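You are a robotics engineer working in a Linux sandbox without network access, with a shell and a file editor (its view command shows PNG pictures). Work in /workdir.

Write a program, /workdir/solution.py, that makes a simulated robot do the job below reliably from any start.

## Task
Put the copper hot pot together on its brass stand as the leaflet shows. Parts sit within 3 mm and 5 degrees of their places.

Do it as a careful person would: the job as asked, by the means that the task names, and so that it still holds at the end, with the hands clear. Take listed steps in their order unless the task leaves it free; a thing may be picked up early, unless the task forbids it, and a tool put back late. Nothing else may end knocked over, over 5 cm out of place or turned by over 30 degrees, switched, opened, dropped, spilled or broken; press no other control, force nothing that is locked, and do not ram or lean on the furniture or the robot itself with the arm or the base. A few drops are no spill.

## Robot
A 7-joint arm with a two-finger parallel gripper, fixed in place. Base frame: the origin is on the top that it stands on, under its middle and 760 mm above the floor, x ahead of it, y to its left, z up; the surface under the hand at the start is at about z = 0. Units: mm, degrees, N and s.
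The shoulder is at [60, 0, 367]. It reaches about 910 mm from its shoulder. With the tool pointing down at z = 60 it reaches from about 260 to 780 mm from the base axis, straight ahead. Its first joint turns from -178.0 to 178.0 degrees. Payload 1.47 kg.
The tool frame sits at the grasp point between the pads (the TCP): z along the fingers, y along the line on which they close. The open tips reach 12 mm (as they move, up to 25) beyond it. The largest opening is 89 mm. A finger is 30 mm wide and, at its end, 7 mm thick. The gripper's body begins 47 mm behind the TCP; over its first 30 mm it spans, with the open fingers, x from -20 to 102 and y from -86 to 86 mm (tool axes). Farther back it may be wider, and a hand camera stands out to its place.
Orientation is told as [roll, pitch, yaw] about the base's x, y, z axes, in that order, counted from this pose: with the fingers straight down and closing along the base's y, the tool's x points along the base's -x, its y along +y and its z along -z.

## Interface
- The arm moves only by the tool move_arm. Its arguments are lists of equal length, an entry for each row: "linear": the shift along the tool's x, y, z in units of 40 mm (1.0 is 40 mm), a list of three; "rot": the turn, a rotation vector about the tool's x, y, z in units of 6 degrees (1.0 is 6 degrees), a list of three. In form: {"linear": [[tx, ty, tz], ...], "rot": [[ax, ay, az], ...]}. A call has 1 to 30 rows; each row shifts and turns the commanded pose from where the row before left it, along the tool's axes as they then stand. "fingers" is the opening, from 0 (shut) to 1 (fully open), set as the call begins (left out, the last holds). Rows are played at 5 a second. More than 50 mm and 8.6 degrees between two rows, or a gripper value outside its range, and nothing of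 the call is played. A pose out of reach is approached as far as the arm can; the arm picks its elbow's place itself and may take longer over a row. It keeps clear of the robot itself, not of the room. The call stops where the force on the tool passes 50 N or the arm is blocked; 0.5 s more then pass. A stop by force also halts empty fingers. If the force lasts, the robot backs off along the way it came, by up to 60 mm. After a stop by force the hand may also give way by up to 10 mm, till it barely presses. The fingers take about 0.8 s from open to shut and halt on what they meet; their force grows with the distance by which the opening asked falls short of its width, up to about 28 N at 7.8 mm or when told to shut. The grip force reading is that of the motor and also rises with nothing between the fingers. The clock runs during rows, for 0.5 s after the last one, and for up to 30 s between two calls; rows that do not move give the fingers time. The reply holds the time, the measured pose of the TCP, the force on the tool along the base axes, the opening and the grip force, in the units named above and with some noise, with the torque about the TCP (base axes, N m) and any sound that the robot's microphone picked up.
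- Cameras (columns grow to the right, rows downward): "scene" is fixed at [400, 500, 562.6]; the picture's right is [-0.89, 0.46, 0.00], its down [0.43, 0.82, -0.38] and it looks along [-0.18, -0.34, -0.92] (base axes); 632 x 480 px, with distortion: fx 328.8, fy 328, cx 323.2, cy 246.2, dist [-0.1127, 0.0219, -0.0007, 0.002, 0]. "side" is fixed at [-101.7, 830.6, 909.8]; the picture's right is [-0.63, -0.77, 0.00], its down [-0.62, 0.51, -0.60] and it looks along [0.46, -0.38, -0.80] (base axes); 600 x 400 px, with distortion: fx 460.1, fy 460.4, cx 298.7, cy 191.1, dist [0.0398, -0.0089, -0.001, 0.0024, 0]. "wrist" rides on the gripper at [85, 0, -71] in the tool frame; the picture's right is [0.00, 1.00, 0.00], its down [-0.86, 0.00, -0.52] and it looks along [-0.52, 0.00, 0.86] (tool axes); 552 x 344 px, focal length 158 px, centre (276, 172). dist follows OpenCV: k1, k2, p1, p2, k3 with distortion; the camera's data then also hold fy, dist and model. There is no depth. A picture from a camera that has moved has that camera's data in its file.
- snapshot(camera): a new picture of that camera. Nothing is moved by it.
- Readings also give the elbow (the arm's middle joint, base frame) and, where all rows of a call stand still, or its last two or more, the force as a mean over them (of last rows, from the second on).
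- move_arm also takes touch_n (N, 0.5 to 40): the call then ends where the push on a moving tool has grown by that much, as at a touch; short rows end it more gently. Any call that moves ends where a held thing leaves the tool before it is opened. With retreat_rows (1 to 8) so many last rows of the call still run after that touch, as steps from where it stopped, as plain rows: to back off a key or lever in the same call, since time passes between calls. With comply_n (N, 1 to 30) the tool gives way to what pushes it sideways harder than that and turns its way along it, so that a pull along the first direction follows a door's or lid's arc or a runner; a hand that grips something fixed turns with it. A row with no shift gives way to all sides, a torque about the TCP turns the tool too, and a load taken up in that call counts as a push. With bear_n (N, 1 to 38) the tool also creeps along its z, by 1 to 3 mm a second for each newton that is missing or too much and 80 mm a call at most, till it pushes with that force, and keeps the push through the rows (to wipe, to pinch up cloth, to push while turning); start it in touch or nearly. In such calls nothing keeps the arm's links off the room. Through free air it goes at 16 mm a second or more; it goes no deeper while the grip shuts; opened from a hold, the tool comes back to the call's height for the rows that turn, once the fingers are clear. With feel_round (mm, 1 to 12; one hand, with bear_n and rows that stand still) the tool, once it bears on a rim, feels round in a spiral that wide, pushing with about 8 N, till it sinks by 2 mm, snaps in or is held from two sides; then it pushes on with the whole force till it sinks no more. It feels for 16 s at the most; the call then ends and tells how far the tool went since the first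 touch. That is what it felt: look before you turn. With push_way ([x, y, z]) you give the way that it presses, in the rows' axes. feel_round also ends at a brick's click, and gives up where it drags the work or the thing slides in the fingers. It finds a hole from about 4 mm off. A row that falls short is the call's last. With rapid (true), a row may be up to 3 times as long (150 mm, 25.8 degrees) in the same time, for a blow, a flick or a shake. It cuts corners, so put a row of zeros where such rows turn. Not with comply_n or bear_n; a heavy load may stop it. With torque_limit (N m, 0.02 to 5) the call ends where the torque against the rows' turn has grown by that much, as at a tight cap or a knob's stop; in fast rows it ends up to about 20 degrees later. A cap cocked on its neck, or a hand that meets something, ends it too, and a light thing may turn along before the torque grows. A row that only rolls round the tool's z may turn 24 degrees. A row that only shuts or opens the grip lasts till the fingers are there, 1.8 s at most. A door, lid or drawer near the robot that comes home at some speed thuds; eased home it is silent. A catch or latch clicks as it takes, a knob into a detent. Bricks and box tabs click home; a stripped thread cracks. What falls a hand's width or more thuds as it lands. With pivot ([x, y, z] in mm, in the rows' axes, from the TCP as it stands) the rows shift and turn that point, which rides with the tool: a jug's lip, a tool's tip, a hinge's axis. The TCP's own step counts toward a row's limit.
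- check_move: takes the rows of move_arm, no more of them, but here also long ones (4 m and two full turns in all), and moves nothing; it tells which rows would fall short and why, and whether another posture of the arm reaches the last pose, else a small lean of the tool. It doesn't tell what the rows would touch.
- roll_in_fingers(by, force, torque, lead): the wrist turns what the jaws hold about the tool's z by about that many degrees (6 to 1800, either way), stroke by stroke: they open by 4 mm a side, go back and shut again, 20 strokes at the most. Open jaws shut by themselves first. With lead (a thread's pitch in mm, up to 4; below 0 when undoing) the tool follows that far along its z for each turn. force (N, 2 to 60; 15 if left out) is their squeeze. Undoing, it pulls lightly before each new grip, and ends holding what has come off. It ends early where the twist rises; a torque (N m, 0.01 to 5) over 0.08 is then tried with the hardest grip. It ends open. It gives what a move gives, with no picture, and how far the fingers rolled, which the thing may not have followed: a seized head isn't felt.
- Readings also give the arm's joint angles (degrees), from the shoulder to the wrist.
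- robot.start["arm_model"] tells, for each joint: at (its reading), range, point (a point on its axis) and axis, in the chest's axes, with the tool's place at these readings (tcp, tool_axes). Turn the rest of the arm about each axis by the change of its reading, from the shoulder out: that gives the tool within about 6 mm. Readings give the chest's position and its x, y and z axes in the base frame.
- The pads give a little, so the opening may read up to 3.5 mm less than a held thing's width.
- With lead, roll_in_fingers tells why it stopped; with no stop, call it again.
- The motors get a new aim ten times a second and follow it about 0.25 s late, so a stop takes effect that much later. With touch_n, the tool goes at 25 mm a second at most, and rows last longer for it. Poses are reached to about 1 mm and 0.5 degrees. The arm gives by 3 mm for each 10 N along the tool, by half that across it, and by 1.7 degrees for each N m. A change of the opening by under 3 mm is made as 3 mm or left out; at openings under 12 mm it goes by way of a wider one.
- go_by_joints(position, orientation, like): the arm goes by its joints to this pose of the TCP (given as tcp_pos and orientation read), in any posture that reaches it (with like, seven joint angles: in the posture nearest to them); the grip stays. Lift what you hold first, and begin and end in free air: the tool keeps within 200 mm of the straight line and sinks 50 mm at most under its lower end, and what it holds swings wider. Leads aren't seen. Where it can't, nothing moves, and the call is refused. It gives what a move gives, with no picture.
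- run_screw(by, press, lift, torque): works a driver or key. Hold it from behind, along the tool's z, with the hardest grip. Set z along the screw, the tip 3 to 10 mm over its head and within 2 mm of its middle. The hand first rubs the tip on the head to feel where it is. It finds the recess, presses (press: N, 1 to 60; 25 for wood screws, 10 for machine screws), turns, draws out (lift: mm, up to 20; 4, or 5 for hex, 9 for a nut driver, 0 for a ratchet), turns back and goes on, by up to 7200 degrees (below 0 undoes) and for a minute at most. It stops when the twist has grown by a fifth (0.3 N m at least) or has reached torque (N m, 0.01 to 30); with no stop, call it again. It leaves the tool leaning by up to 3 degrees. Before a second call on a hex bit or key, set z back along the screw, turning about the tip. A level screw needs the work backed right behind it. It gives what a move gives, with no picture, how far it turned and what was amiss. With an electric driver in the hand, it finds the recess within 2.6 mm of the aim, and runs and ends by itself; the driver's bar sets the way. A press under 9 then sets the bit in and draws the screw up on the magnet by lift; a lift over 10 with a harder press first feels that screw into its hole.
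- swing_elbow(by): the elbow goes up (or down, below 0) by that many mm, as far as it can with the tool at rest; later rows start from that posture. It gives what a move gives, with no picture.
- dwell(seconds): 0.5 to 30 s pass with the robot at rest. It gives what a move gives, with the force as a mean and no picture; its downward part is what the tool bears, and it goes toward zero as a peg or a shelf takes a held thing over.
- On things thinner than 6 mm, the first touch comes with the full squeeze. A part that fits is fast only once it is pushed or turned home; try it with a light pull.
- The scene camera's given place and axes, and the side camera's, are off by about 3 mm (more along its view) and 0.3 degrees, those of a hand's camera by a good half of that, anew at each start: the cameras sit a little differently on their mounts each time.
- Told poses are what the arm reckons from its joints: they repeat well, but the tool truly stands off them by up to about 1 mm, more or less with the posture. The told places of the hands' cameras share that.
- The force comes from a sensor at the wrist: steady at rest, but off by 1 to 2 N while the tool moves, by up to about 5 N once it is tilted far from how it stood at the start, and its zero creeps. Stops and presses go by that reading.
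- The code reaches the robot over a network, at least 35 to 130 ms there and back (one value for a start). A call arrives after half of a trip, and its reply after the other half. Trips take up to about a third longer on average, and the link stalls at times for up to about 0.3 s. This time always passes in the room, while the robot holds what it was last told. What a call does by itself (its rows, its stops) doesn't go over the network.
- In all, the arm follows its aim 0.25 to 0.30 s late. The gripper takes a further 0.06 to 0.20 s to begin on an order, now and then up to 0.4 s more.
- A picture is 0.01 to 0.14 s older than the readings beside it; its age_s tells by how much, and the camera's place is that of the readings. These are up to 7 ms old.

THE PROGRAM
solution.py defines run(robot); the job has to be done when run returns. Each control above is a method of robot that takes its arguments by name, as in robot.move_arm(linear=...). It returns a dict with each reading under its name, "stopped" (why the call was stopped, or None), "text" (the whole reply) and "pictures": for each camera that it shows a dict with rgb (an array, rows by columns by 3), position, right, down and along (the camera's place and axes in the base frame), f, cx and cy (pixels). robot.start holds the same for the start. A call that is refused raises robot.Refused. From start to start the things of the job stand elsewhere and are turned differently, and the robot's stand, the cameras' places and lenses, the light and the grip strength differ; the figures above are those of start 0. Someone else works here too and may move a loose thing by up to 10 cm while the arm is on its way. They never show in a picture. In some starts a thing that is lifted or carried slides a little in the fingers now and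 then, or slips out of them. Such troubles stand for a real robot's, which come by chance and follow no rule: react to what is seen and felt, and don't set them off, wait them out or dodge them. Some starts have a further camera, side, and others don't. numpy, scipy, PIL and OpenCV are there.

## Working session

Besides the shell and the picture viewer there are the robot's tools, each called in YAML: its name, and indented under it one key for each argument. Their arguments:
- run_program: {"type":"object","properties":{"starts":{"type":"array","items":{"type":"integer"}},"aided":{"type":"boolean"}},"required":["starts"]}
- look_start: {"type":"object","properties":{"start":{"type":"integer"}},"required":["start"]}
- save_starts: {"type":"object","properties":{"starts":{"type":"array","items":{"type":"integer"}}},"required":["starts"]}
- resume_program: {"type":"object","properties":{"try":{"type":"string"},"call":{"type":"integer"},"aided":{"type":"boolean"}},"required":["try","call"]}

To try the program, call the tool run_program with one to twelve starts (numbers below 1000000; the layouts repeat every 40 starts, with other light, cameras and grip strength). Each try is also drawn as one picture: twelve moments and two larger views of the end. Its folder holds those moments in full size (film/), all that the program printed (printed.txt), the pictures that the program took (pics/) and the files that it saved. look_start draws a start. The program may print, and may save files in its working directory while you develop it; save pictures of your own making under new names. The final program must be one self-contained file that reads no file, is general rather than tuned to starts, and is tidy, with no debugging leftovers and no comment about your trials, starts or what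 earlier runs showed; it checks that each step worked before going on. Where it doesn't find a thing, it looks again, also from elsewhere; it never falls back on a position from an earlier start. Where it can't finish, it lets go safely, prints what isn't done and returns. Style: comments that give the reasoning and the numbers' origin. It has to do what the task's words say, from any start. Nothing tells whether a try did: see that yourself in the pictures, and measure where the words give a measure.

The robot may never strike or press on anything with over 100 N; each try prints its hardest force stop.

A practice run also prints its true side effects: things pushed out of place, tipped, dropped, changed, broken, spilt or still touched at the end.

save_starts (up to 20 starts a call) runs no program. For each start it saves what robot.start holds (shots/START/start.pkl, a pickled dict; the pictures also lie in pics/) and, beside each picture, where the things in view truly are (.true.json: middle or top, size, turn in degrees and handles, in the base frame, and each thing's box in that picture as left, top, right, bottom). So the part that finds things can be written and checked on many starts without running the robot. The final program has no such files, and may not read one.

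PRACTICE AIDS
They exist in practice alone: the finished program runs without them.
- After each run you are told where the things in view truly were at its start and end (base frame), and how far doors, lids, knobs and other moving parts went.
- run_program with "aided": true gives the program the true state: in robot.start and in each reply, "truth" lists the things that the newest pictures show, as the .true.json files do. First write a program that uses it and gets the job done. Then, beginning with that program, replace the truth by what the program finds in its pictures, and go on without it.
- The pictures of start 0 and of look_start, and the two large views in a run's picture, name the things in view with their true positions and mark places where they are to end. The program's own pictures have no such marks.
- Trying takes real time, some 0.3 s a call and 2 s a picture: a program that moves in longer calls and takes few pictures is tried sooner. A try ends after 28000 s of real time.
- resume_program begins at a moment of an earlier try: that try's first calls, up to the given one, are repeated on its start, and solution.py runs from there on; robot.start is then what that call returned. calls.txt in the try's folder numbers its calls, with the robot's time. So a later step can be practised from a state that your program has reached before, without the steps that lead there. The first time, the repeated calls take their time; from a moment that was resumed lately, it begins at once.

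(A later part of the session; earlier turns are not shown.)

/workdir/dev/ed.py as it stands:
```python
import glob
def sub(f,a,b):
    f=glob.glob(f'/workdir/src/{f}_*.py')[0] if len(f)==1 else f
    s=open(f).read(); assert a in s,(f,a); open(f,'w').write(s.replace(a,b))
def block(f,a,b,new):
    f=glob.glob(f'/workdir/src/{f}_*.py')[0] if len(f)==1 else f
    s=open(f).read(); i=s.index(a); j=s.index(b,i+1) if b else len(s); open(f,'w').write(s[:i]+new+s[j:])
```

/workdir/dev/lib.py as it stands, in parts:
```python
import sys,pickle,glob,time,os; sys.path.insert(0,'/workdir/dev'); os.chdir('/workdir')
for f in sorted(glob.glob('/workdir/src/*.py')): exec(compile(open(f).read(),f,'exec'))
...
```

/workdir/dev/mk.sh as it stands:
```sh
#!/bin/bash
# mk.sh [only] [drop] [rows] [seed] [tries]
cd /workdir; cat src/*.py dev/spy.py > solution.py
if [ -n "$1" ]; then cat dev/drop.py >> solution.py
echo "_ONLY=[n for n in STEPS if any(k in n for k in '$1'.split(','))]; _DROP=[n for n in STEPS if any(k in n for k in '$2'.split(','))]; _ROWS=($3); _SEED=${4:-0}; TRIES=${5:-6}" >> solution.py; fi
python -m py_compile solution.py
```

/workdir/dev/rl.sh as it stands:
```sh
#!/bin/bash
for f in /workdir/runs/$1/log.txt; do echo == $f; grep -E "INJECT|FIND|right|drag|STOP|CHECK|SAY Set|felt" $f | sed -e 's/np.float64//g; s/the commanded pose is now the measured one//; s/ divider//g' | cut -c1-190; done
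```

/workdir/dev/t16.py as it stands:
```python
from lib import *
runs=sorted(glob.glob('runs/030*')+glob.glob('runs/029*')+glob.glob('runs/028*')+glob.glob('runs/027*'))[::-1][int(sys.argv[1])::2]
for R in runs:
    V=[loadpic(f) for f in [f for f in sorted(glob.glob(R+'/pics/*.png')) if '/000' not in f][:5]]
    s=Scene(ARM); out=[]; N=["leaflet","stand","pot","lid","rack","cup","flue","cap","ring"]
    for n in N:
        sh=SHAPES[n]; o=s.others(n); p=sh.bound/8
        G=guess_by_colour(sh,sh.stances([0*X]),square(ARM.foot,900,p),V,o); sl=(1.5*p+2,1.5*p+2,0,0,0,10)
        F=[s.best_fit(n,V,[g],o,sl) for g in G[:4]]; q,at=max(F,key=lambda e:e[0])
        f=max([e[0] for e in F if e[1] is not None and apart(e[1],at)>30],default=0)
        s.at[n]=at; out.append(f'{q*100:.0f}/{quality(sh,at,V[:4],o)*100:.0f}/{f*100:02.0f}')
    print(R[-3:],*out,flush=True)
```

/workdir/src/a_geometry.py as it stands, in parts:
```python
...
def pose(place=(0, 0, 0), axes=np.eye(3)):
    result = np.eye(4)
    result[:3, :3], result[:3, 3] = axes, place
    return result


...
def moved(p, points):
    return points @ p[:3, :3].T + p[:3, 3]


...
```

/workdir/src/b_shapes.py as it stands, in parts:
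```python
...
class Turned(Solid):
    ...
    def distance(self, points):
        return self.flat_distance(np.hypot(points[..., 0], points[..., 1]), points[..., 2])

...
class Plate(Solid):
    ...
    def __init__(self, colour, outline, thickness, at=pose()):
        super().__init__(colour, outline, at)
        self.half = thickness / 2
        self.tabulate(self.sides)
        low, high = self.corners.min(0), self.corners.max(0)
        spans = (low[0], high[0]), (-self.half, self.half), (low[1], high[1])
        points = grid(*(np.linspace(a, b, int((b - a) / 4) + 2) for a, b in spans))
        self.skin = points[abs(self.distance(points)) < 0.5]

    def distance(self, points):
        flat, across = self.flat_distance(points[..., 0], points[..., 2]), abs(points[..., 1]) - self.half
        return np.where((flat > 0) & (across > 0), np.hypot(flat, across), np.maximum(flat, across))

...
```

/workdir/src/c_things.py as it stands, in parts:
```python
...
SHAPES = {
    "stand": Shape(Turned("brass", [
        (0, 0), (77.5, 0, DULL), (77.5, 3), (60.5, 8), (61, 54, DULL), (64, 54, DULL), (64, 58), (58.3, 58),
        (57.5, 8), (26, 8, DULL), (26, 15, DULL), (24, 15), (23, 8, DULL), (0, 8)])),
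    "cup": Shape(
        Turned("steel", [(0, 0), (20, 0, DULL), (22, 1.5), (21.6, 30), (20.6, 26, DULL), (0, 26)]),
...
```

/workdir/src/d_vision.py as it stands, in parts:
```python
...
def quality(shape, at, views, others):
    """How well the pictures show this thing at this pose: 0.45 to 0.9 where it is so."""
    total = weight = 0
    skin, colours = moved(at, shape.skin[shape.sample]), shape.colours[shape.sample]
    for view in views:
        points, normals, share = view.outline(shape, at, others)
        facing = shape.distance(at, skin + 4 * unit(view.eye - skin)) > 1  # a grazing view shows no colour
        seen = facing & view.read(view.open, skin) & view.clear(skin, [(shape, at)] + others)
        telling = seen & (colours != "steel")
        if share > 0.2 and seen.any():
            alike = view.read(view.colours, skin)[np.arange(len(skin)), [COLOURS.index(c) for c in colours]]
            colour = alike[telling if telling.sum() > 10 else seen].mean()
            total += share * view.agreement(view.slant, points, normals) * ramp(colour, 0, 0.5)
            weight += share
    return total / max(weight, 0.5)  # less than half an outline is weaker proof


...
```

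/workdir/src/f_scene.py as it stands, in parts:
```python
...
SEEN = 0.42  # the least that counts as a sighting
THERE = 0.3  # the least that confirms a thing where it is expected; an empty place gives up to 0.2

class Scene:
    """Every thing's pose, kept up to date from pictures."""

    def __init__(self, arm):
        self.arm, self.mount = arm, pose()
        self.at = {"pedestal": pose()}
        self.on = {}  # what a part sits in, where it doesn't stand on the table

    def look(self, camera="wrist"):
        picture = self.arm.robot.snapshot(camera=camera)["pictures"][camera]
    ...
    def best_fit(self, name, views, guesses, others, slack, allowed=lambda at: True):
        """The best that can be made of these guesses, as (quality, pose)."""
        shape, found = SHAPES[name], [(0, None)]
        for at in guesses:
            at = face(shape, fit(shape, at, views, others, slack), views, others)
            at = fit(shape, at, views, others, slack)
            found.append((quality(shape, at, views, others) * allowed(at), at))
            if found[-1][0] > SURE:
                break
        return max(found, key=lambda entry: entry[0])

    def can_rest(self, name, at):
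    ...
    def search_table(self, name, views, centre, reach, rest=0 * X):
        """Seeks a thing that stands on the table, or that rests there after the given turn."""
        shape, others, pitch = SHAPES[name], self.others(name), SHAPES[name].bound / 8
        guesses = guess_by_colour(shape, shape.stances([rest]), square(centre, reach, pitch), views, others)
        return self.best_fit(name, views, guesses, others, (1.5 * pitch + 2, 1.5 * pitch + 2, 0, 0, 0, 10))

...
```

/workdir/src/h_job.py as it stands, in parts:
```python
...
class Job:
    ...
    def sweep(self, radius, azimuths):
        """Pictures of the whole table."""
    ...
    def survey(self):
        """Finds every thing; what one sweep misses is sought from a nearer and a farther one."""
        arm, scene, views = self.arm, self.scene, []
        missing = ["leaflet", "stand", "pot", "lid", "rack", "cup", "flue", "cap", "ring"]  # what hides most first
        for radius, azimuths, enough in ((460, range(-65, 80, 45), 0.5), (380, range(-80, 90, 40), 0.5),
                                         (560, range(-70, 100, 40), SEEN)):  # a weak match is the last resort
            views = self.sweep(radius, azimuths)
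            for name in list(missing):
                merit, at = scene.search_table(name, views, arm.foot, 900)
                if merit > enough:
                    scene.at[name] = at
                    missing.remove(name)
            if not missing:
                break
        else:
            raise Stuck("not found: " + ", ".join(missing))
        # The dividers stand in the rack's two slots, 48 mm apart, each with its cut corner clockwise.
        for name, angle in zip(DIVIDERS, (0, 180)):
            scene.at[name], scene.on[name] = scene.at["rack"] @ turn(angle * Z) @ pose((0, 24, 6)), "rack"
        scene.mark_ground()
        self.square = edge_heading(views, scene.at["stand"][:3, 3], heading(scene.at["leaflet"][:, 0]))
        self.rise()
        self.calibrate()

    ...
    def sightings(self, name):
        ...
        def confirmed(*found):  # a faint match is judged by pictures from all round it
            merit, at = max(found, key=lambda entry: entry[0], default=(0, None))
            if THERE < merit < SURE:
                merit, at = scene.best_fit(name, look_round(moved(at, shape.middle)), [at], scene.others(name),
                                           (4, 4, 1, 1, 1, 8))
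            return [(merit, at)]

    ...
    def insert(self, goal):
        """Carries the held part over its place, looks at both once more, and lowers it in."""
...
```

View /tmp/a.png

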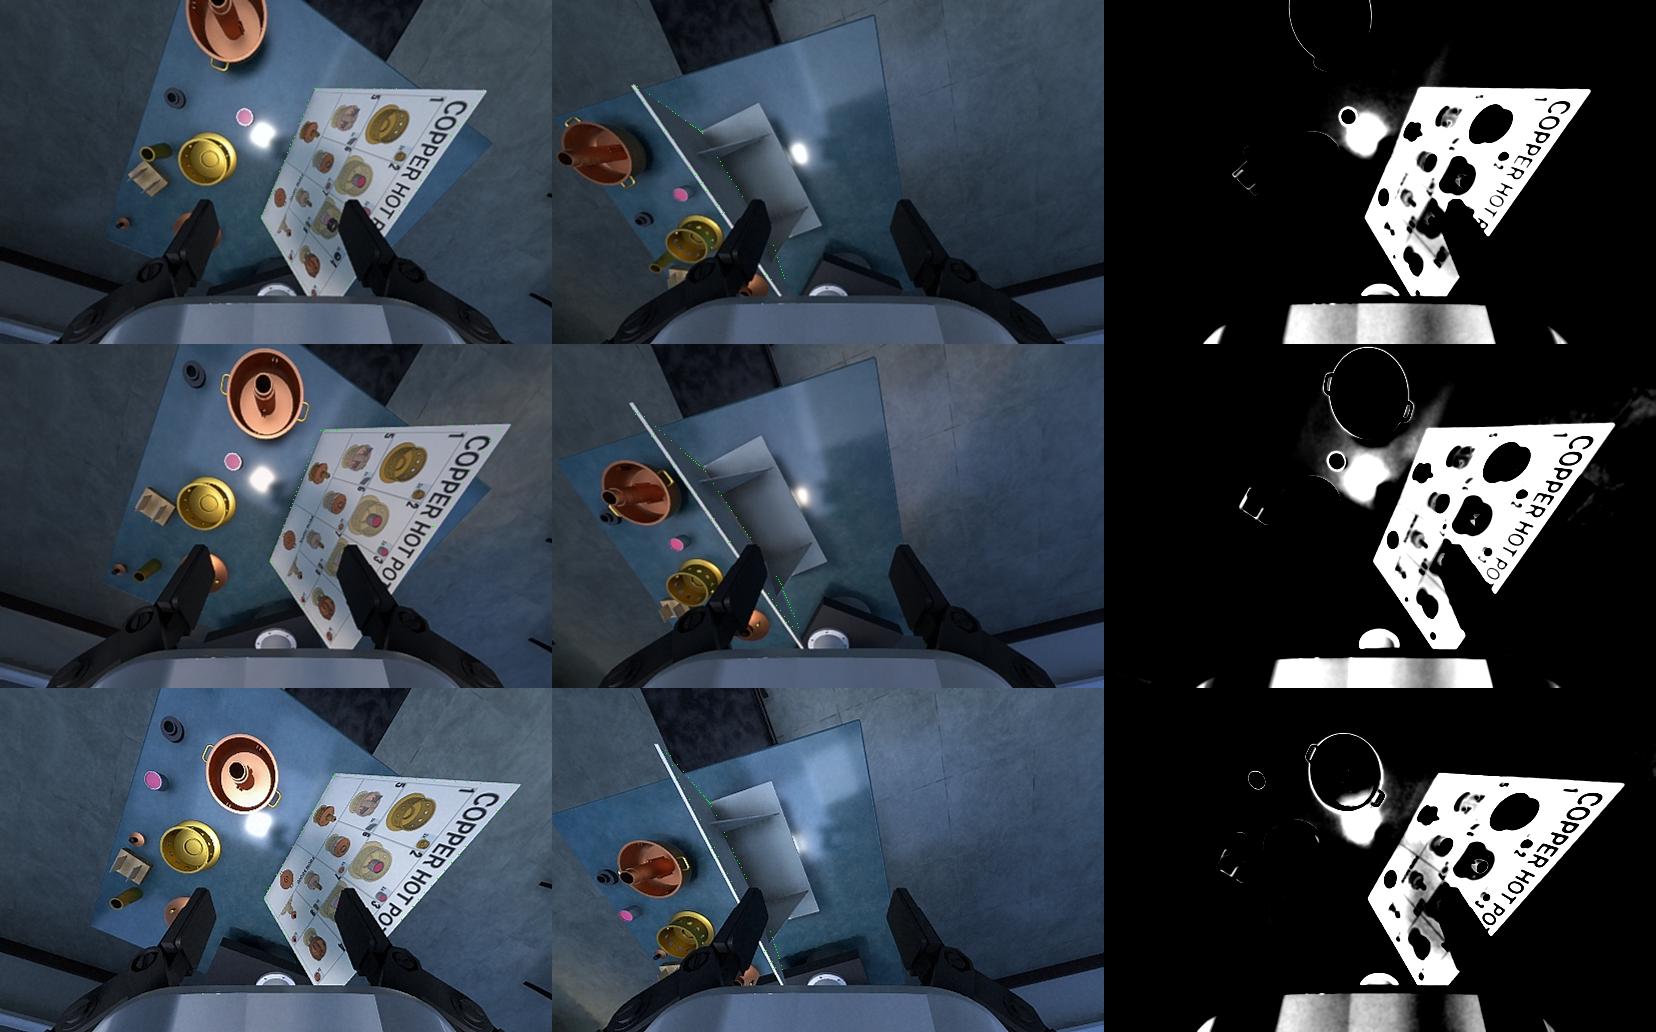

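```bash
cd /workdir && cat > /tmp/e.py <<'E'
import sys; sys.path.insert(0,'/workdir/dev')
from ed import *
sub('b','''        self.skin = points[abs(self.distance(points)) < 0.5]
''','''        corners = [(x, y, z) for x, z in self.corners for y in spans[1]]
        self.skin = np.r_[points[abs(self.distance(points)) < 0.5], corners]
''')
sub('d','''    skin, colours = moved(at, shape.skin[shape.sample]), shape.colours[shape.sample]
    for view in views:
''','''    skin, colours = moved(at, shape.skin[shape.sample]), shape.colours[shape.sample]
    lit = shape.distance(at, skin + 3 * Z) > -0.7  # an underside, like the leaflet's back, is too dark to tell
    for view in views:
''')
sub('d','seen = facing & view.read','seen = lit & facing & view.read')
block('h','''        arm, scene, views = self.arm, self.scene, []
''','''            if not missing:''','''        arm, scene, views = self.arm, self.scene, []
        missing = ["leaflet", "stand", "pot", "lid", "rack", "cup", "flue", "cap", "ring"]  # what hides most first
        found = collections.defaultdict(list)
        # The cameras' mounts aren't measured yet, so a small part may match only faintly. Such a match
        # counts once the other sweeps show no better; every part is seen from close before it is taken.
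        for radius, azimuths, enough in ((460, range(-65, 80, 45), 0.5), (380, range(-80, 90, 40), SEEN),
                                         (560, range(-70, 100, 40), THERE)):
            views = self.sweep(radius, azimuths)
            for name in list(missing):
                found[name].append(scene.search_table(name, views, arm.foot, 900))
                merit, at = best_of(found[name])
                if merit > enough:
                    scene.at[name] = at
                    missing.remove(name)
''')
sub('h','''            merit, at = max(found, key=lambda entry: entry[0], default=(0, None))
''','''            merit, at = best_of(found)
''')
sub('f','''        shape, found = SHAPES[name], [(0, None)]
''','''        shape, found = SHAPES[name], []
''')
sub('f','''        return max(found, key=lambda entry: entry[0])
''','''        return best_of(found)
''')
sub('f','''class Scene:
''','''def best_of(matches):
    """The best of some pairs of a quality and a pose."""
    return max([(0, None), *matches], key=lambda match: match[0])


class Scene:
''')
E
python /tmp/e.py; cd dev; sed -i 's/G\[:4\]/G[:3]/' t16.py; timeout 540 python t16.py 0 > /tmp/o0 & cd /workdir/dev; timeout 540 python t16.py 1 > /tmp/o1; wait; echo "    leaflet  stand    pot      lid      rack     cup      flue     cap      ring"; cat /tmp/o0 /tmp/o1
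```

```text
    leaflet  stand    pot      lid      rack     cup      flue     cap      ring
211 92/92/47 80/80/00 72/72/18 82/82/18 73/75/00 74/80/00 75/75/00 55/55/00 64/73/00
209 80/86/42 75/76/00 58/65/00 73/70/00 62/66/00 72/77/00 68/65/13 44/51/00 59/61/00
207 74/64/38 83/81/00 70/68/00 85/83/00 75/74/00 82/82/00 80/80/00 70/63/00 66/64/00
205 84/82/10 80/79/00 66/69/00 85/84/13 72/70/00 80/82/00 73/69/00 63/61/00 67/71/00
203 89/89/38 84/84/00 74/74/00 83/83/00 73/73/00 79/81/00 82/82/00 62/64/00 66/64/00
201 89/92/45 85/85/00 68/70/00 85/85/00 72/72/00 77/79/00 81/81/00 74/71/00 72/73/00
111 75/65/37 83/83/00 67/68/00 84/81/16 74/74/00 79/82/00 65/61/00 72/68/00 64/63/00
109 90/92/48 84/82/00 67/65/00 83/81/00 69/69/00 82/83/00 81/81/00 64/64/00 71/71/37
107 81/85/45 82/83/00 67/71/17 83/85/06 73/73/00 76/77/00 63/56/00 51/58/00 62/63/00
105 88/84/42 84/84/00 66/71/00 84/83/00 74/73/00 76/76/00 82/79/00 72/68/00 67/71/00
103 85/89/44 82/81/00 72/71/00 81/82/00 71/71/00 77/77/00 80/80/00 61/65/00 69/69/00
210 80/77/12 85/85/00 73/73/00 82/82/00 63/67/00 76/76/00 81/81/00 55/69/00 61/67/00
208 92/91/25 83/84/00 70/69/17 82/84/12 65/65/00 76/77/00 81/80/00 60/66/00 68/69/31
206 80/89/16 84/84/00 69/74/00 86/85/10 74/73/00 79/79/00 81/78/00 64/63/00 73/75/00
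204 72/62/19 79/78/00 70/70/21 83/79/11 73/72/00 80/80/00 67/83/00 68/68/00 63/61/00
202 94/92/43 84/83/00 72/70/12 79/80/00 75/76/00 85/84/00 83/82/00 66/69/00 72/72/00
200 82/74/46 84/81/00 72/69/00 83/78/16 74/70/00 79/75/00 82/78/00 64/54/00 69/66/00
110 92/92/39 85/85/00 69/72/21 84/86/17 70/73/00 80/82/00 78/80/00 64/67/00 72/70/35
108 89/88/11 82/81/00 70/73/00 83/82/10 72/71/00 79/81/00 84/83/00 70/64/00 65/66/00
106 84/81/48 84/83/00 66/68/00 80/79/00 72/71/00 71/71/00 78/75/00 60/59/00 63/64/00
104 89/90/34 81/81/00 72/70/00 71/73/00 70/73/00 79/80/00 75/78/00 51/54/00 67/68/28
102 74/69/07 79/78/00 64/67/00 81/77/00 67/64/00 74/76/00 79/81/00 66/61/00 56/59/00
100 58/60/12 76/84/00 64/72/00 72/83/00 64/72/00 71/84/00 74/82/00 54/72/00 59/73/00
```

```bash
cd /workdir && dev/mk.sh
```

```text
(no output)
```

run_program:
  starts: [209,212,213,214,215,216,217,218,219,232,233,234]

```text
start 209: the program ran to its end; ended at 515 s after 228 calls; force stops 0; side effects: none; picture: runs/031_start209/film.png
truly, at the start (base frame, mm): steel fuel cup middle [589.0, -310.0, 15.0], turned 157.0 degrees; black flame ring middle [561.0, -463.0, 10.0], turned -85.0 degrees; copper chimney pot middle [398.0, -557.0, 56.0], turned 87.0 degrees; steel divider middle [612.0, -165.0, 27.0], turned -90.0 degrees; steel divider middle [564.0, -164.0, 27.0], turned 90.0 degrees; copper ring lid middle [403.0, -13.0, 19.0], turned 99.0 degrees; brass flue middle [350.0, -163.0, 33.0], turned 47.0 degrees; damper cap middle [635.0, -3.0, 15.0], turned 14.0 degrees; brass burner stand middle [454.0, -296.0, 29.0], turned 85.0 degrees; leaflet middle [109.0, -456.0, 133.0], turned 101.0 degrees; divider rack middle [588.0, -165.0, 9.0], turned 90.0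 degrees
truly, at the end (base frame, mm): steel fuel cup middle [455.0, -296.0, 23.0], turned 153.0 degrees; black flame ring middle [456.0, -297.0, 40.0], turned -30.0 degrees; copper chimney pot middle [455.0, -296.0, 106.0], turned 86.0 degrees; steel divider middle [459.0, -247.0, 83.0], turned 85.0 degrees; steel divider middle [452.0, -345.0, 83.0], turned -95.0 degrees; copper ring lid middle [456.0, -296.0, 123.0], turned 85.0 degrees; brass flue middle [455.0, -296.0, 183.0], turned 11.0 degrees; damper cap middle [456.0, -297.0, 223.0], turned -21.0 degrees; brass burner stand middle [454.0, -296.0, 29.0], turned 85.0 degrees; divider rack middle [588.0, -165.0, 9.0], turned 90.0 degrees
The cup has slid by 1 mm in the fingers.
The lid has slid by 4 mm in the fingers.
The hot pot is put together.

start 212: the program ran to its end; ended at 494 s after 209 calls; force stops 0; side effects: none; picture: runs/031_start212/film.png
truly, at the start (base frame, mm): steel fuel cup middle [680.0, 228.0, 15.0], turned 61.0 degrees; black flame ring middle [746.0, 152.0, 10.0], turned 58.0 degrees; copper chimney pot middle [749.0, -109.0, 56.0], turned 93.0 degrees; steel divider middle [579.0, 272.0, 27.0], turned -62.0 degrees; steel divider middle [537.0, 249.0, 27.0], turned 118.0 degrees; copper ring lid middle [331.0, 290.0, 19.0], turned 126.0 degrees; brass flue middle [494.0, 358.0, 33.0], turned 23.0 degrees; damper cap middle [411.0, 461.0, 15.0], turned 104.0 degrees; brass burner stand middle [601.0, 112.0, 29.0], turned 130.0 degrees; divider rack middle [558.0, 260.0, 9.0], turned 118.0 degrees; leaflet middle [406.0, -222.0, 133.0], turned 146.0 degrees
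truly, at the end (base frame, mm): steel fuel cup middle [601.0, 112.0, 23.0], turned 56.0 degrees; black flame ring middle [601.0, 113.0, 40.0], turned 52.0 degrees; copper chimney pot middle [600.0, 113.0, 106.0], turned 130.0 degrees; steel divider middle [568.0, 152.0, 83.0], turned 130.0 degrees; steel divider middle [632.0, 75.0, 83.0], turned -50.0 degrees; copper ring lid middle [601.0, 113.0, 123.0], turned 130.0 degrees; brass flue middle [600.0, 112.0, 183.0], turned -14.0 degrees; damper cap middle [600.0, 112.0, 223.0], turned 54.0 degrees; brass burner stand middle [601.0, 112.0, 29.0], turned 130.0 degrees; divider rack middle [558.0, 260.0, 9.0], turned 118.0 degrees
The hot pot is put together.

start 213: the program ran to its end; ended at 510 s after 206 calls; force stops 0; side effects: none; picture: runs/031_start213/film.png
truly, at the start (base frame, mm): steel fuel cup middle [623.0, 187.0, 15.0], turned -171.0 degrees; black flame ring middle [676.0, 100.0, 10.0], turned -47.0 degrees; copper chimney pot middle [766.0, -123.0, 56.0], turned 135.0 degrees; steel divider middle [554.0, 237.0, 27.0], turned -50.0 degrees; steel divider middle [517.0, 206.0, 27.0], turned 130.0 degrees; copper ring lid middle [239.0, 140.0, 19.0], turned 105.0 degrees; brass flue middle [477.0, 299.0, 33.0], turned 5.0 degrees; damper cap middle [413.0, 208.0, 15.0], turned 112.0 degrees; brass burner stand middle [530.0, 41.0, 29.0], turned 130.0 degrees; divider rack middle [535.0, 222.0, 9.0], turned 130.0 degrees
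truly, at the end (base frame, mm): steel fuel cup middle [531.0, 41.0, 23.0], turned -162.0 degrees; black flame ring middle [531.0, 41.0, 40.0], turned -52.0 degrees; copper chimney pot middle [531.0, 40.0, 106.0], turned 130.0 degrees; steel divider middle [499.0, 78.0, 83.0], turned 130.0 degrees; steel divider middle [563.0, 1.0, 83.0], turned -50.0 degrees; copper ring lid middle [531.0, 40.0, 123.0], turned 130.0 degrees; brass flue middle [531.0, 40.0, 183.0], turned -17.0 degrees; damper cap middle [531.0, 41.0, 223.0], turned 91.0 degrees; brass burner stand middle [530.0, 41.0, 29.0], turned 130.0 degrees; divider rack middle [534.0, 220.0, 9.0], turned 130.0 degrees
The hot pot is put together.

start 214: the program ran to its end; ended at 665 s after 272 calls; force stops 0; side effects: none; picture: runs/031_start214/film.png
truly, at the start (base frame, mm): steel fuel cup middle [519.0, -516.0, 15.0], turned 157.0 degrees; black flame ring middle [211.0, -391.0, 10.0], turned -5.0 degrees; copper chimney pot middle [333.0, -620.0, 56.0], turned -158.0 degrees; steel divider middle [470.0, -135.0, 27.0], turned -113.0 degrees; steel divider middle [426.0, -117.0, 27.0], turned 67.0 degrees; copper ring lid middle [270.0, -107.0, 19.0], turned -158.0 degrees; brass flue middle [550.0, -293.0, 33.0], turned 108.0 degrees; damper cap middle [462.0, 35.0, 15.0], turned 11.0 degrees; divider rack middle [448.0, -126.0, 9.0], turned 67.0 degrees; brass burner stand middle [404.0, -346.0, 29.0], turned 85.0 degrees
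truly, at the end (base frame, mm): steel fuel cup middle [405.0, -346.0, 23.0], turned 154.0 degrees; black flame ring middle [406.0, -346.0, 40.0], turned 21.0 degrees; copper chimney pot middle [404.0, -345.0, 106.0], turned -94.0 degrees; steel divider middle [408.0, -296.0, 83.0], turned 85.0 degrees; steel divider middle [400.0, -396.0, 83.0], turned -94.0 degrees; copper ring lid middle [404.0, -345.0, 123.0], turned -94.0 degrees; brass flue middle [404.0, -346.0, 183.0], turned 59.0 degrees; damper cap middle [404.0, -346.0, 223.0], turned -36.0 degrees; brass burner stand middle [404.0, -346.0, 29.0], turned 85.0 degrees; divider rack middle [447.0, -125.0, 9.0], turned 68.0 degrees
The cup has slid by 2 mm in the fingers.
Setback with the ring: the ring isn't between the fingers.
The pot has slid by 24 mm in the fingers.
Setback with the flue: the held thing left the tool.
The hot pot is put together.

start 215: the program ran to its end; ended at 2265 s after 640 calls; force stops 0; side effects: none; picture: runs/031_start215/film.png
truly, at the start (base frame, mm): steel fuel cup middle [441.0, 556.0, 15.0], turned 27.0 degrees; black flame ring middle [559.0, 574.0, 10.0], turned 50.0 degrees; copper chimney pot middle [516.0, 390.0, 56.0], turned 172.0 degrees; steel divider middle [156.0, 623.0, 27.0], turned -6.0 degrees; steel divider middle [151.0, 576.0, 27.0], turned 174.0 degrees; copper ring lid middle [1.0, 413.0, 19.0], turned -169.0 degrees; brass flue middle [233.0, 313.0, 33.0], turned 5.0 degrees; damper cap middle [67.0, 622.0, 15.0], turned 157.0 degrees; leaflet middle [440.0, 146.0, 133.0], turned 177.0 degrees; brass burner stand middle [296.0, 454.0, 29.0], turned 175.0 degrees
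truly, at the end (base frame, mm): steel fuel cup middle [296.0, 455.0, 23.0], turned 20.0 degrees; black flame ring middle [296.0, 455.0, 40.0], turned 64.0 degrees; copper chimney pot middle [296.0, 454.0, 106.0], turned 175.0 degrees; steel divider middle [156.0, 621.0, 27.0], turned -6.0 degrees; steel divider middle [345.0, 450.0, 83.0], turned -4.0 degrees; copper ring lid middle [1.0, 413.0, 19.0], turned -169.0 degrees; brass flue middle [233.0, 313.0, 33.0], turned 5.0 degrees; damper cap middle [67.0, 622.0, 15.0], turned 157.0 degrees; brass burner stand middle [296.0, 454.0, 29.0], turned 175.0 degrees; divider rack middle [153.0, 597.0, 9.0], turned 173.0 degrees; leaflet middle [440.0, 146.0, 133.0], turned 177.0 degrees
The cup has slid by 5 mm in the fingers.
Setback with the second divider: the held thing left the tool.
Setback with the second divider: the hand can't get at the second divider.
Setback with the second divider: the hand can't get at the second divider.
Setback with the second divider: the hand can't get at the second divider.
Setback with the second divider: the hand can't get at the second divider.
Setback with the second divider: the hand can't get at the second divider.
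Setback with the second divider: the hand can't get at the second divider.
Setback with the second divider: the hand can't get at the second divider.
Setback with the second divider: the hand can't get at the second divider.
Setback with the second divider: the hand can't get at the second divider.
Setback with the second divider: the hand can't get at the second divider.
Setback with the second divider: the hand can't get at the second divider.
Setback with the second divider: the hand can't get at the second divider.
Setback with the second divider: the hand can't get at the second divider.
Setback with the second divider: the hand can't get at the second divider.
Setback with the second divider: the hand can't get at the second divider.
Setback with the second divider: the hand can't get at the second divider.
Setback with the second divider: the hand can't get at the second divider.
Setback with the second divider: the hand can't get at the second divider.
Setback with the second divider: the hand can't get at the second divider.
Stopped: the second divider isn't in its place after 20 tries. Not done: second divider, lid, flue, cap.

start 216: the program ran to its end; ended at 782 s after 357 calls; force stops 0; side effects: none; picture: runs/031_start216/film.png
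truly, at the start (base frame, mm): steel fuel cup middle [562.0, -452.0, 15.0], turned 56.0 degrees; black flame ring middle [522.0, -608.0, 10.0], turned -144.0 degrees; copper chimney pot middle [334.0, -601.0, 56.0], turned 93.0 degrees; steel divider middle [566.0, -252.0, 27.0], turned -126.0 degrees; steel divider middle [528.0, -224.0, 27.0], turned 54.0 degrees; copper ring lid middle [376.0, -103.0, 19.0], turned 96.0 degrees; brass flue middle [513.0, -61.0, 33.0], turned -13.0 degrees; damper cap middle [514.0, 53.0, 15.0], turned 170.0 degrees
truly, at the end (base frame, mm): steel fuel cup middle [404.0, -346.0, 23.0], turned 51.0 degrees; black flame ring middle [404.0, -347.0, 40.0], turned -118.0 degrees; copper chimney pot middle [405.0, -347.0, 106.0], turned 86.0 degrees; steel divider middle [409.0, -297.0, 83.0], turned 86.0 degrees; steel divider middle [401.0, -397.0, 83.0], turned -93.0 degrees; copper ring lid middle [406.0, -347.0, 123.0], turned 86.0 degrees; brass flue middle [405.0, -347.0, 183.0], turned -49.0 degrees; damper cap middle [406.0, -347.0, 223.0], turned 120.0 degrees; brass burner stand middle [404.0, -346.0, 29.0], turned 85.0 degrees; divider rack middle [548.0, -239.0, 9.0], turned 54.0 degrees
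Setback with the second divider: the second divider doesn't go down into its place.
The hot pot is put together.

start 217: the program ran to its end; ended at 509 s after 211 calls; force stops 0; side effects: none; picture: runs/031_start217/film.png
truly, at the start (base frame, mm): steel fuel cup middle [603.0, -244.0, 15.0], turned 87.0 degrees; black flame ring middle [590.0, -437.0, 10.0], turned -166.0 degrees; copper chimney pot middle [409.0, -551.0, 56.0], turned 37.0 degrees; steel divider middle [609.0, -142.0, 27.0], turned -92.0 degrees; steel divider middle [561.0, -140.0, 27.0], turned 88.0 degrees; copper ring lid middle [363.0, -43.0, 19.0], turned 37.0 degrees; brass flue middle [527.0, -3.0, 33.0], turned 80.0 degrees; damper cap middle [631.0, 8.0, 15.0], turned -174.0 degrees; divider rack middle [585.0, -141.0, 9.0], turned 88.0 degrees; brass burner stand middle [454.0, -296.0, 29.0], turned 85.0 degrees
truly, at the end (base frame, mm): steel fuel cup middle [454.0, -295.0, 23.0], turned 83.0 degrees; black flame ring middle [455.0, -295.0, 40.0], turned -126.0 degrees; copper chimney pot middle [455.0, -296.0, 106.0], turned 85.0 degrees; steel divider middle [451.0, -345.0, 83.0], turned -95.0 degrees; steel divider middle [459.0, -246.0, 83.0], turned 85.0 degrees; copper ring lid middle [455.0, -297.0, 123.0], turned 85.0 degrees; brass flue middle [455.0, -296.0, 183.0], turned 43.0 degrees; damper cap middle [454.0, -297.0, 223.0], turned 151.0 degrees; brass burner stand middle [454.0, -296.0, 29.0], turned 85.0 degrees; divider rack middle [584.0, -141.0, 9.0], turned 88.0 degrees; leaflet middle [154.0, -437.0, 133.0], turned 92.0 degrees
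The hot pot is put together.

start 218: the program ran to its end; ended at 594 s after 258 calls; force stops 0; side effects: none; picture: runs/031_start218/film.png
truly, at the start (base frame, mm): steel fuel cup middle [848.0, 58.0, 15.0], turned -18.0 degrees; black flame ring middle [743.0, 198.0, 10.0], turned 159.0 degrees; copper chimney pot middle [736.0, -63.0, 56.0], turned 49.0 degrees; steel divider middle [589.0, 336.0, 27.0], turned -34.0 degrees; steel divider middle [562.0, 296.0, 27.0], turned 146.0 degrees; copper ring lid middle [426.0, 215.0, 19.0], turned 142.0 degrees; brass flue middle [343.0, 427.0, 33.0], turned 118.0 degrees; damper cap middle [440.0, 410.0, 15.0], turned 36.0 degrees; brass burner stand middle [601.0, 112.0, 29.0], turned 130.0 degrees; leaflet middle [379.0, -206.0, 133.0], turned 144.0 degrees; divider rack middle [575.0, 316.0, 9.0], turned 146.0 degrees
truly, at the end (base frame, mm): steel fuel cup middle [602.0, 112.0, 23.0], turned -24.0 degrees; black flame ring middle [602.0, 112.0, 40.0], turned 169.0 degrees; copper chimney pot middle [601.0, 112.0, 106.0], turned 129.0 degrees; steel divider middle [569.0, 152.0, 83.0], turned 129.0 degrees; steel divider middle [632.0, 74.0, 83.0], turned -51.0 degrees; copper ring lid middle [601.0, 112.0, 123.0], turned 129.0 degrees; brass flue middle [601.0, 112.0, 183.0], turned 70.0 degrees; damper cap middle [601.0, 113.0, 223.0], turned -5.0 degrees; brass burner stand middle [601.0, 112.0, 29.0], turned 130.0 degrees; divider rack middle [576.0, 317.0, 9.0], turned 146.0 degrees
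The flue has slid by 3 mm in the fingers.
Setback with the cap: the cap isn't between the fingers.
The hot pot is put together.

start 219: the program ran to its end; ended at 621 s after 266 calls; force stops 0; side effects: none; picture: runs/031_start219/film.png
truly, at the start (base frame, mm): steel fuel cup middle [379.0, 651.0, 15.0], turned -82.0 degrees; black flame ring middle [539.0, 639.0, 10.0], turned 12.0 degrees; copper chimney pot middle [559.0, 447.0, 56.0], turned -95.0 degrees; steel divider middle [221.0, 594.0, 27.0], turned -11.0 degrees; steel divider middle [212.0, 547.0, 27.0], turned 169.0 degrees; copper ring lid middle [31.0, 422.0, 19.0], turned 120.0 degrees; brass flue middle [112.0, 685.0, 33.0], turned 36.0 degrees; damper cap middle [37.0, 644.0, 15.0], turned -169.0 degrees; leaflet middle [515.0, 160.0, 133.0], turned -175.0 degrees
truly, at the end (base frame, mm): steel fuel cup middle [346.0, 505.0, 23.0], turned -89.0 degrees; black flame ring middle [346.0, 505.0, 40.0], turned 21.0 degrees; copper chimney pot middle [346.0, 505.0, 106.0], turned -4.0 degrees; steel divider middle [297.0, 509.0, 83.0], turned 176.0 degrees; steel divider middle [396.0, 502.0, 83.0], turned -4.0 degrees; copper ring lid middle [347.0, 506.0, 123.0], turned 176.0 degrees; brass flue middle [347.0, 505.0, 183.0], turned 2.0 degrees; damper cap middle [346.0, 505.0, 223.0], turned 156.0 degrees; brass burner stand middle [346.0, 504.0, 29.0], turned 175.0 degrees; divider rack middle [216.0, 570.0, 9.0], turned 169.0 degrees
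Setback with the pot: the held thing left the tool.
The hot pot is put together.

start 232: the program ran to its end; ended at 518 s after 214 calls; force stops 0; side effects: none; picture: runs/031_start232/film.png
truly, at the start (base frame, mm): steel fuel cup middle [714.0, -182.0, 15.0], turned 41.0 degrees; black flame ring middle [511.0, 205.0, 10.0], turned -14.0 degrees; copper chimney pot middle [553.0, -141.0, 56.0], turned 137.0 degrees; steel divider middle [397.0, 234.0, 27.0], turned -50.0 degrees; steel divider middle [360.0, 204.0, 27.0], turned 130.0 degrees; copper ring lid middle [227.0, 110.0, 19.0], turned -63.0 degrees; brass flue middle [322.0, 376.0, 33.0], turned -36.0 degrees; damper cap middle [274.0, 271.0, 15.0], turned -138.0 degrees; brass burner stand middle [460.0, 41.0, 29.0], turned 130.0 degrees; leaflet middle [335.0, -331.0, 133.0], turned 122.0 degrees; divider rack middle [378.0, 219.0, 9.0], turned 130.0 degrees
truly, at the end (base frame, mm): steel fuel cup middle [459.0, 41.0, 23.0], turned 66.0 degrees; black flame ring middle [460.0, 42.0, 40.0], turned -35.0 degrees; copper chimney pot middle [459.0, 40.0, 106.0], turned 129.0 degrees; steel divider middle [428.0, 79.0, 83.0], turned 129.0 degrees; steel divider middle [492.0, 1.0, 83.0], turned -51.0 degrees; copper ring lid middle [460.0, 41.0, 123.0], turned -51.0 degrees; brass flue middle [460.0, 40.0, 183.0], turned -86.0 degrees; damper cap middle [461.0, 40.0, 223.0], turned -172.0 degrees; brass burner stand middle [460.0, 41.0, 29.0], turned 130.0 degrees; divider rack middle [377.0, 218.0, 9.0], turned 129.0 degrees
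The pot has moved by 54 mm.
The hot pot is put together.

start 233: the program ran to its end; ended at 532 s after 241 calls; force stops 0; side effects: none; picture: runs/031_start233/film.png
truly, at the start (base frame, mm): steel fuel cup middle [654.0, -38.0, 15.0], turned -47.0 degrees; black flame ring middle [716.0, 56.0, 10.0], turned -113.0 degrees; copper chimney pot middle [766.0, -177.0, 56.0], turned -83.0 degrees; steel divider middle [555.0, 271.0, 27.0], turned -52.0 degrees; steel divider middle [517.0, 241.0, 27.0], turned 128.0 degrees; copper ring lid middle [285.0, 215.0, 19.0], turned -164.0 degrees; brass flue middle [446.0, 378.0, 33.0], turned -133.0 degrees; damper cap middle [361.0, 363.0, 15.0], turned -95.0 degrees; brass burner stand middle [530.0, 41.0, 29.0], turned 130.0 degrees; divider rack middle [536.0, 256.0, 9.0], turned 128.0 degrees; leaflet middle [350.0, -300.0, 133.0], turned 129.0 degrees
truly, at the end (base frame, mm): steel fuel cup middle [531.0, 40.0, 23.0], turned -37.0 degrees; black flame ring middle [531.0, 41.0, 40.0], turned -103.0 degrees; copper chimney pot middle [531.0, 40.0, 106.0], turned -50.0 degrees; steel divider middle [500.0, 78.0, 83.0], turned 130.0 degrees; steel divider middle [564.0, 1.0, 83.0], turned -51.0 degrees; copper ring lid middle [533.0, 40.0, 123.0], turned 130.0 degrees; brass flue middle [532.0, 40.0, 183.0], turned -170.0 degrees; damper cap middle [533.0, 40.0, 223.0], turned -130.0 degrees; brass burner stand middle [531.0, 41.0, 29.0], turned 130.0 degrees; divider rack middle [534.0, 255.0, 9.0], turned 128.0 degrees
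The hot pot is put together.

start 234: the program ran to its end; ended at 507 s after 215 calls; force stops 0; side effects: none; picture: runs/031_start234/film.png
truly, at the start (base frame, mm): steel fuel cup middle [754.0, -41.0, 15.0], turned 118.0 degrees; black flame ring middle [843.0, -125.0, 10.0], turned -166.0 degrees; copper chimney pot middle [686.0, -219.0, 56.0], turned 30.0 degrees; steel divider middle [568.0, 253.0, 27.0], turned -51.0 degrees; steel divider middle [530.0, 223.0, 27.0], turned 129.0 degrees; copper ring lid middle [308.0, 189.0, 19.0], turned 93.0 degrees; brass flue middle [474.0, 342.0, 33.0], turned -145.0 degrees; damper cap middle [392.0, 360.0, 15.0], turned -47.0 degrees; leaflet middle [338.0, -329.0, 133.0], turned 121.0 degrees
truly, at the end (base frame, mm): steel fuel cup middle [530.0, 41.0, 23.0], turned 143.0 degrees; black flame ring middle [530.0, 42.0, 40.0], turned -142.0 degrees; copper chimney pot middle [530.0, 40.0, 106.0], turned 130.0 degrees; steel divider middle [498.0, 79.0, 83.0], turned 129.0 degrees; steel divider middle [563.0, 1.0, 83.0], turned -50.0 degrees; copper ring lid middle [530.0, 41.0, 123.0], turned 130.0 degrees; brass flue middle [530.0, 40.0, 183.0], turned 178.0 degrees; damper cap middle [531.0, 39.0, 223.0], turned -82.0 degrees; brass burner stand middle [530.0, 41.0, 29.0], turned 130.0 degrees; divider rack middle [546.0, 236.0, 9.0], turned 128.0 degrees
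The pot has slid by 1 mm in the fingers.
The hot pot is put together.
```

```bash
cd /workdir && sed -n '/take second/,$p' runs/031_start215/log.txt | sed 's/np.float64//g; s/ divider//' | cut -c1-150 | head -16; echo; sed -n '/take second/,/CHECK second/p' runs/031_start216/log.txt | sed 's/np.float64//g; s/ divider//' | cut -c1-130 | grep -v HOVER | head -40
```

```text
[040 t294 c127] take second True q 0.79 gap 2.9 [0.3, -0.4, 0.4]
[040 t294 c127]   grasp [-0.5  0.2 46.9] 
[040 t294 c128] STOP stopped in row 5: the held thing left the tool; the commanded pose is now the measured one [157.9, 598.4, 93.1] [0.4, -0.5, 0.3]
[040 t296 c128] SAY Setback with the second: the held thing left the tool.
[044 t323 c141] search second 0.04 [159.1 600.5  18.5] yaw 16.4 tilt 0.5
[044 t323 c141] search second 0.4 [154.5 622.2  55.4] yaw 174.6 tilt 180.0
[048 t378 c152] search second 0.47 [154.6 620.7  47.1] yaw 173.8 tilt 178.8
[048 t378 c152] search second 0 None
[052 t432 c163] search second 0.56 [371.8 447.7  11.8] yaw 99.2 tilt 54.0
[056 t486 c174] search second 0.57 [371.3 438.   11.1] yaw 94.1 tilt 54.0
[056 t486 c174] FIND second [371.3 438.   11.1] yaw 94.1 tilt 54.0  cpu 116
[058 t497 c178] refit pot True [0.8] [0.1 0.2 0.1] [ 0.   0.  -0.2]
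[058 t497 c178] right second inf False
[058 t497 c178] drag second inf False
[058 t497 c178] SAY Setback with the second: the hand can't get at the second divider.
[062 t536 c191] search second 0.53 [371.5 438.1  10.9] yaw 95.5 tilt 54.0

[040 t303 c136] take second True q 0.59 gap 2.7 [-0.1, -0.4, 0.0]
[040 t303 c136]   grasp [-0.3 -2.1 46.6] 
[041 t325 c142] lower second 38.0 [-0.4, -0.9, 0.1] True gap 2.7 off [0.7 0.7]
[041 t329 c145] lower second 37.9 [0.0, 0.8, 0.0] True gap 2.7 off [ 0.1 -0. ]
[041 t333 c148] lower second 38.1 [-0.8, 0.0, 0.7] True gap 2.7 off [0.2 0.3]
[041 t336 c151] lower second 38.0 [-0.1, -0.6, 0.1] True gap 2.7 off [ 0.3 -0.9]
[041 t340 c154] lower second 38.0 [-0.2, -0.3, 0.5] True gap 2.7 off [0.2 0.3]
[041 t348 c158] lower second 48.2 [-0.3, -0.3, 0.4] True gap 2.7 off [0.1 0.4]
[041 t355 c161] lower second 48.0 [-0.5, -0.4, 0.3] True gap 2.7 off [-0.4  0.5]
[041 t365 c164] felt [-1.2 -2.1 46.8] 179.7999999999911
[041 t369 c166] lower second 38.0 [-0.4, -0.3, 0.5] True gap 2.7 off [0.1 0.9]
[041 t373 c169] lower second 37.6 [-0.4, -0.1, 0.4] True gap 2.7 off [-0.6  0.4]
[041 t377 c172] lower second 37.9 [-0.6, -0.4, 0.5] True gap 2.7 off [-0.1  0.1]
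[041 t380 c175] lower second 37.8 [-0.4, -0.9, 0.1] True gap 2.7 off [-0.3  0.2]
[041 t384 c178] lower second 37.9 [-0.4, -0.6, 0.4] True gap 2.7 off [-0.2  0.3]
[042 t400 c183] lower second 37.9 [-0.8, -0.2, 0.6] True gap 2.7 off [0.2 0.2]
[042 t404 c186] lower second 37.9 [-0.3, -0.4, 0.5] True gap 2.7 off [-0.4 -0.2]
[042 t407 c189] lower second 37.7 [-0.3, -0.2, 0.1] True gap 2.7 off [-0.4 -0.4]
[042 t411 c192] lower second 38.2 [-0.4, -0.3, 0.5] True gap 2.7 off [-0.   0.7]
[042 t415 c195] lower second 38.0 [-1.0, -0.1, 0.2] True gap 2.7 off [-0.4  0.6]
[042 t424 c199] lower second 47.9 [-0.7, -0.2, 0.5] True gap 2.7 off [0.6 0.2]
[042 t430 c202] lower second 47.6 [-0.7, -0.2, 0.4] True gap 2.7 off [-0.1  0.5]
[042 t440 c205] felt [-1.1 -2.1 46.7] 179.7999999999911
[042 t444 c207] lower second 37.9 [-0.5, -0.3, 0.4] True gap 2.7 off [0.6 0.2]
[042 t448 c210] lower second 37.9 [-0.4, -0.3, 0.4] True gap 2.7 off [0.8 0.4]
[042 t452 c213] lower second 37.8 [-0.7, 0.0, 0.9] True gap 2.7 off [ 0.3 -0.4]
[042 t455 c216] lower second 38.2 [-0.4, -0.5, 0.3] True gap 2.7 off [0.2 0.2]
[042 t459 c219] lower second 37.8 [-0.9, -0.1, 1.2] True gap 2.7 off [-0.6  0.2]
[042 t459 c219] SAY Setback with the second: the second divider doesn't go down into its place.
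[042 t471 c223] lower second -0.1 [-0.6, 0.0, 0.8] True gap 2.7 off [-0.  -0.6]
[046 t497 c234] search second 0.57 [ 288.8 -235.5   -0.1] yaw -104.8 tilt 0.0
[046 t497 c234] FIND second [ 288.8 -235.5   -0.1] yaw -104.8 tilt 0.0  cpu 1
[048 t506 c238] refit pot True [0.81] [-1.  -0.5  0.3] [0.  0.  0.1]
[048 t506 c238] move second 14.0 3 ('lean 0', [59.0, -127.0], '[ 408.  -298.1   62.3] yaw 86.1 tilt 0.0')
[050 t518 c243] refit second True [0.63, 0.63] [ 0.1 -0.1  0.1] [ 0.   0.  -0.3]
[052 t528 c249] take second True q 0.6 gap 2.7 [-0.5, 0.1, 0.1]
[052 t528 c249]   grasp [ 0.2 -0.7 46.6] 
[053 t549 c255] lower second 41.8 [-0.7, 1.4, -0.6] True gap 2.7 off [ 0.3 -0.1]
[053 t554 c258] lower second 38.4 [0.0, 2.7, -1.1] True gap 2.7 off [ 0.1 -0.1]
[053 t557 c261] lower second 41.3 [0.2, 2.7, -0.9] True gap 2.7 off [ 0.1 -0. ]
```

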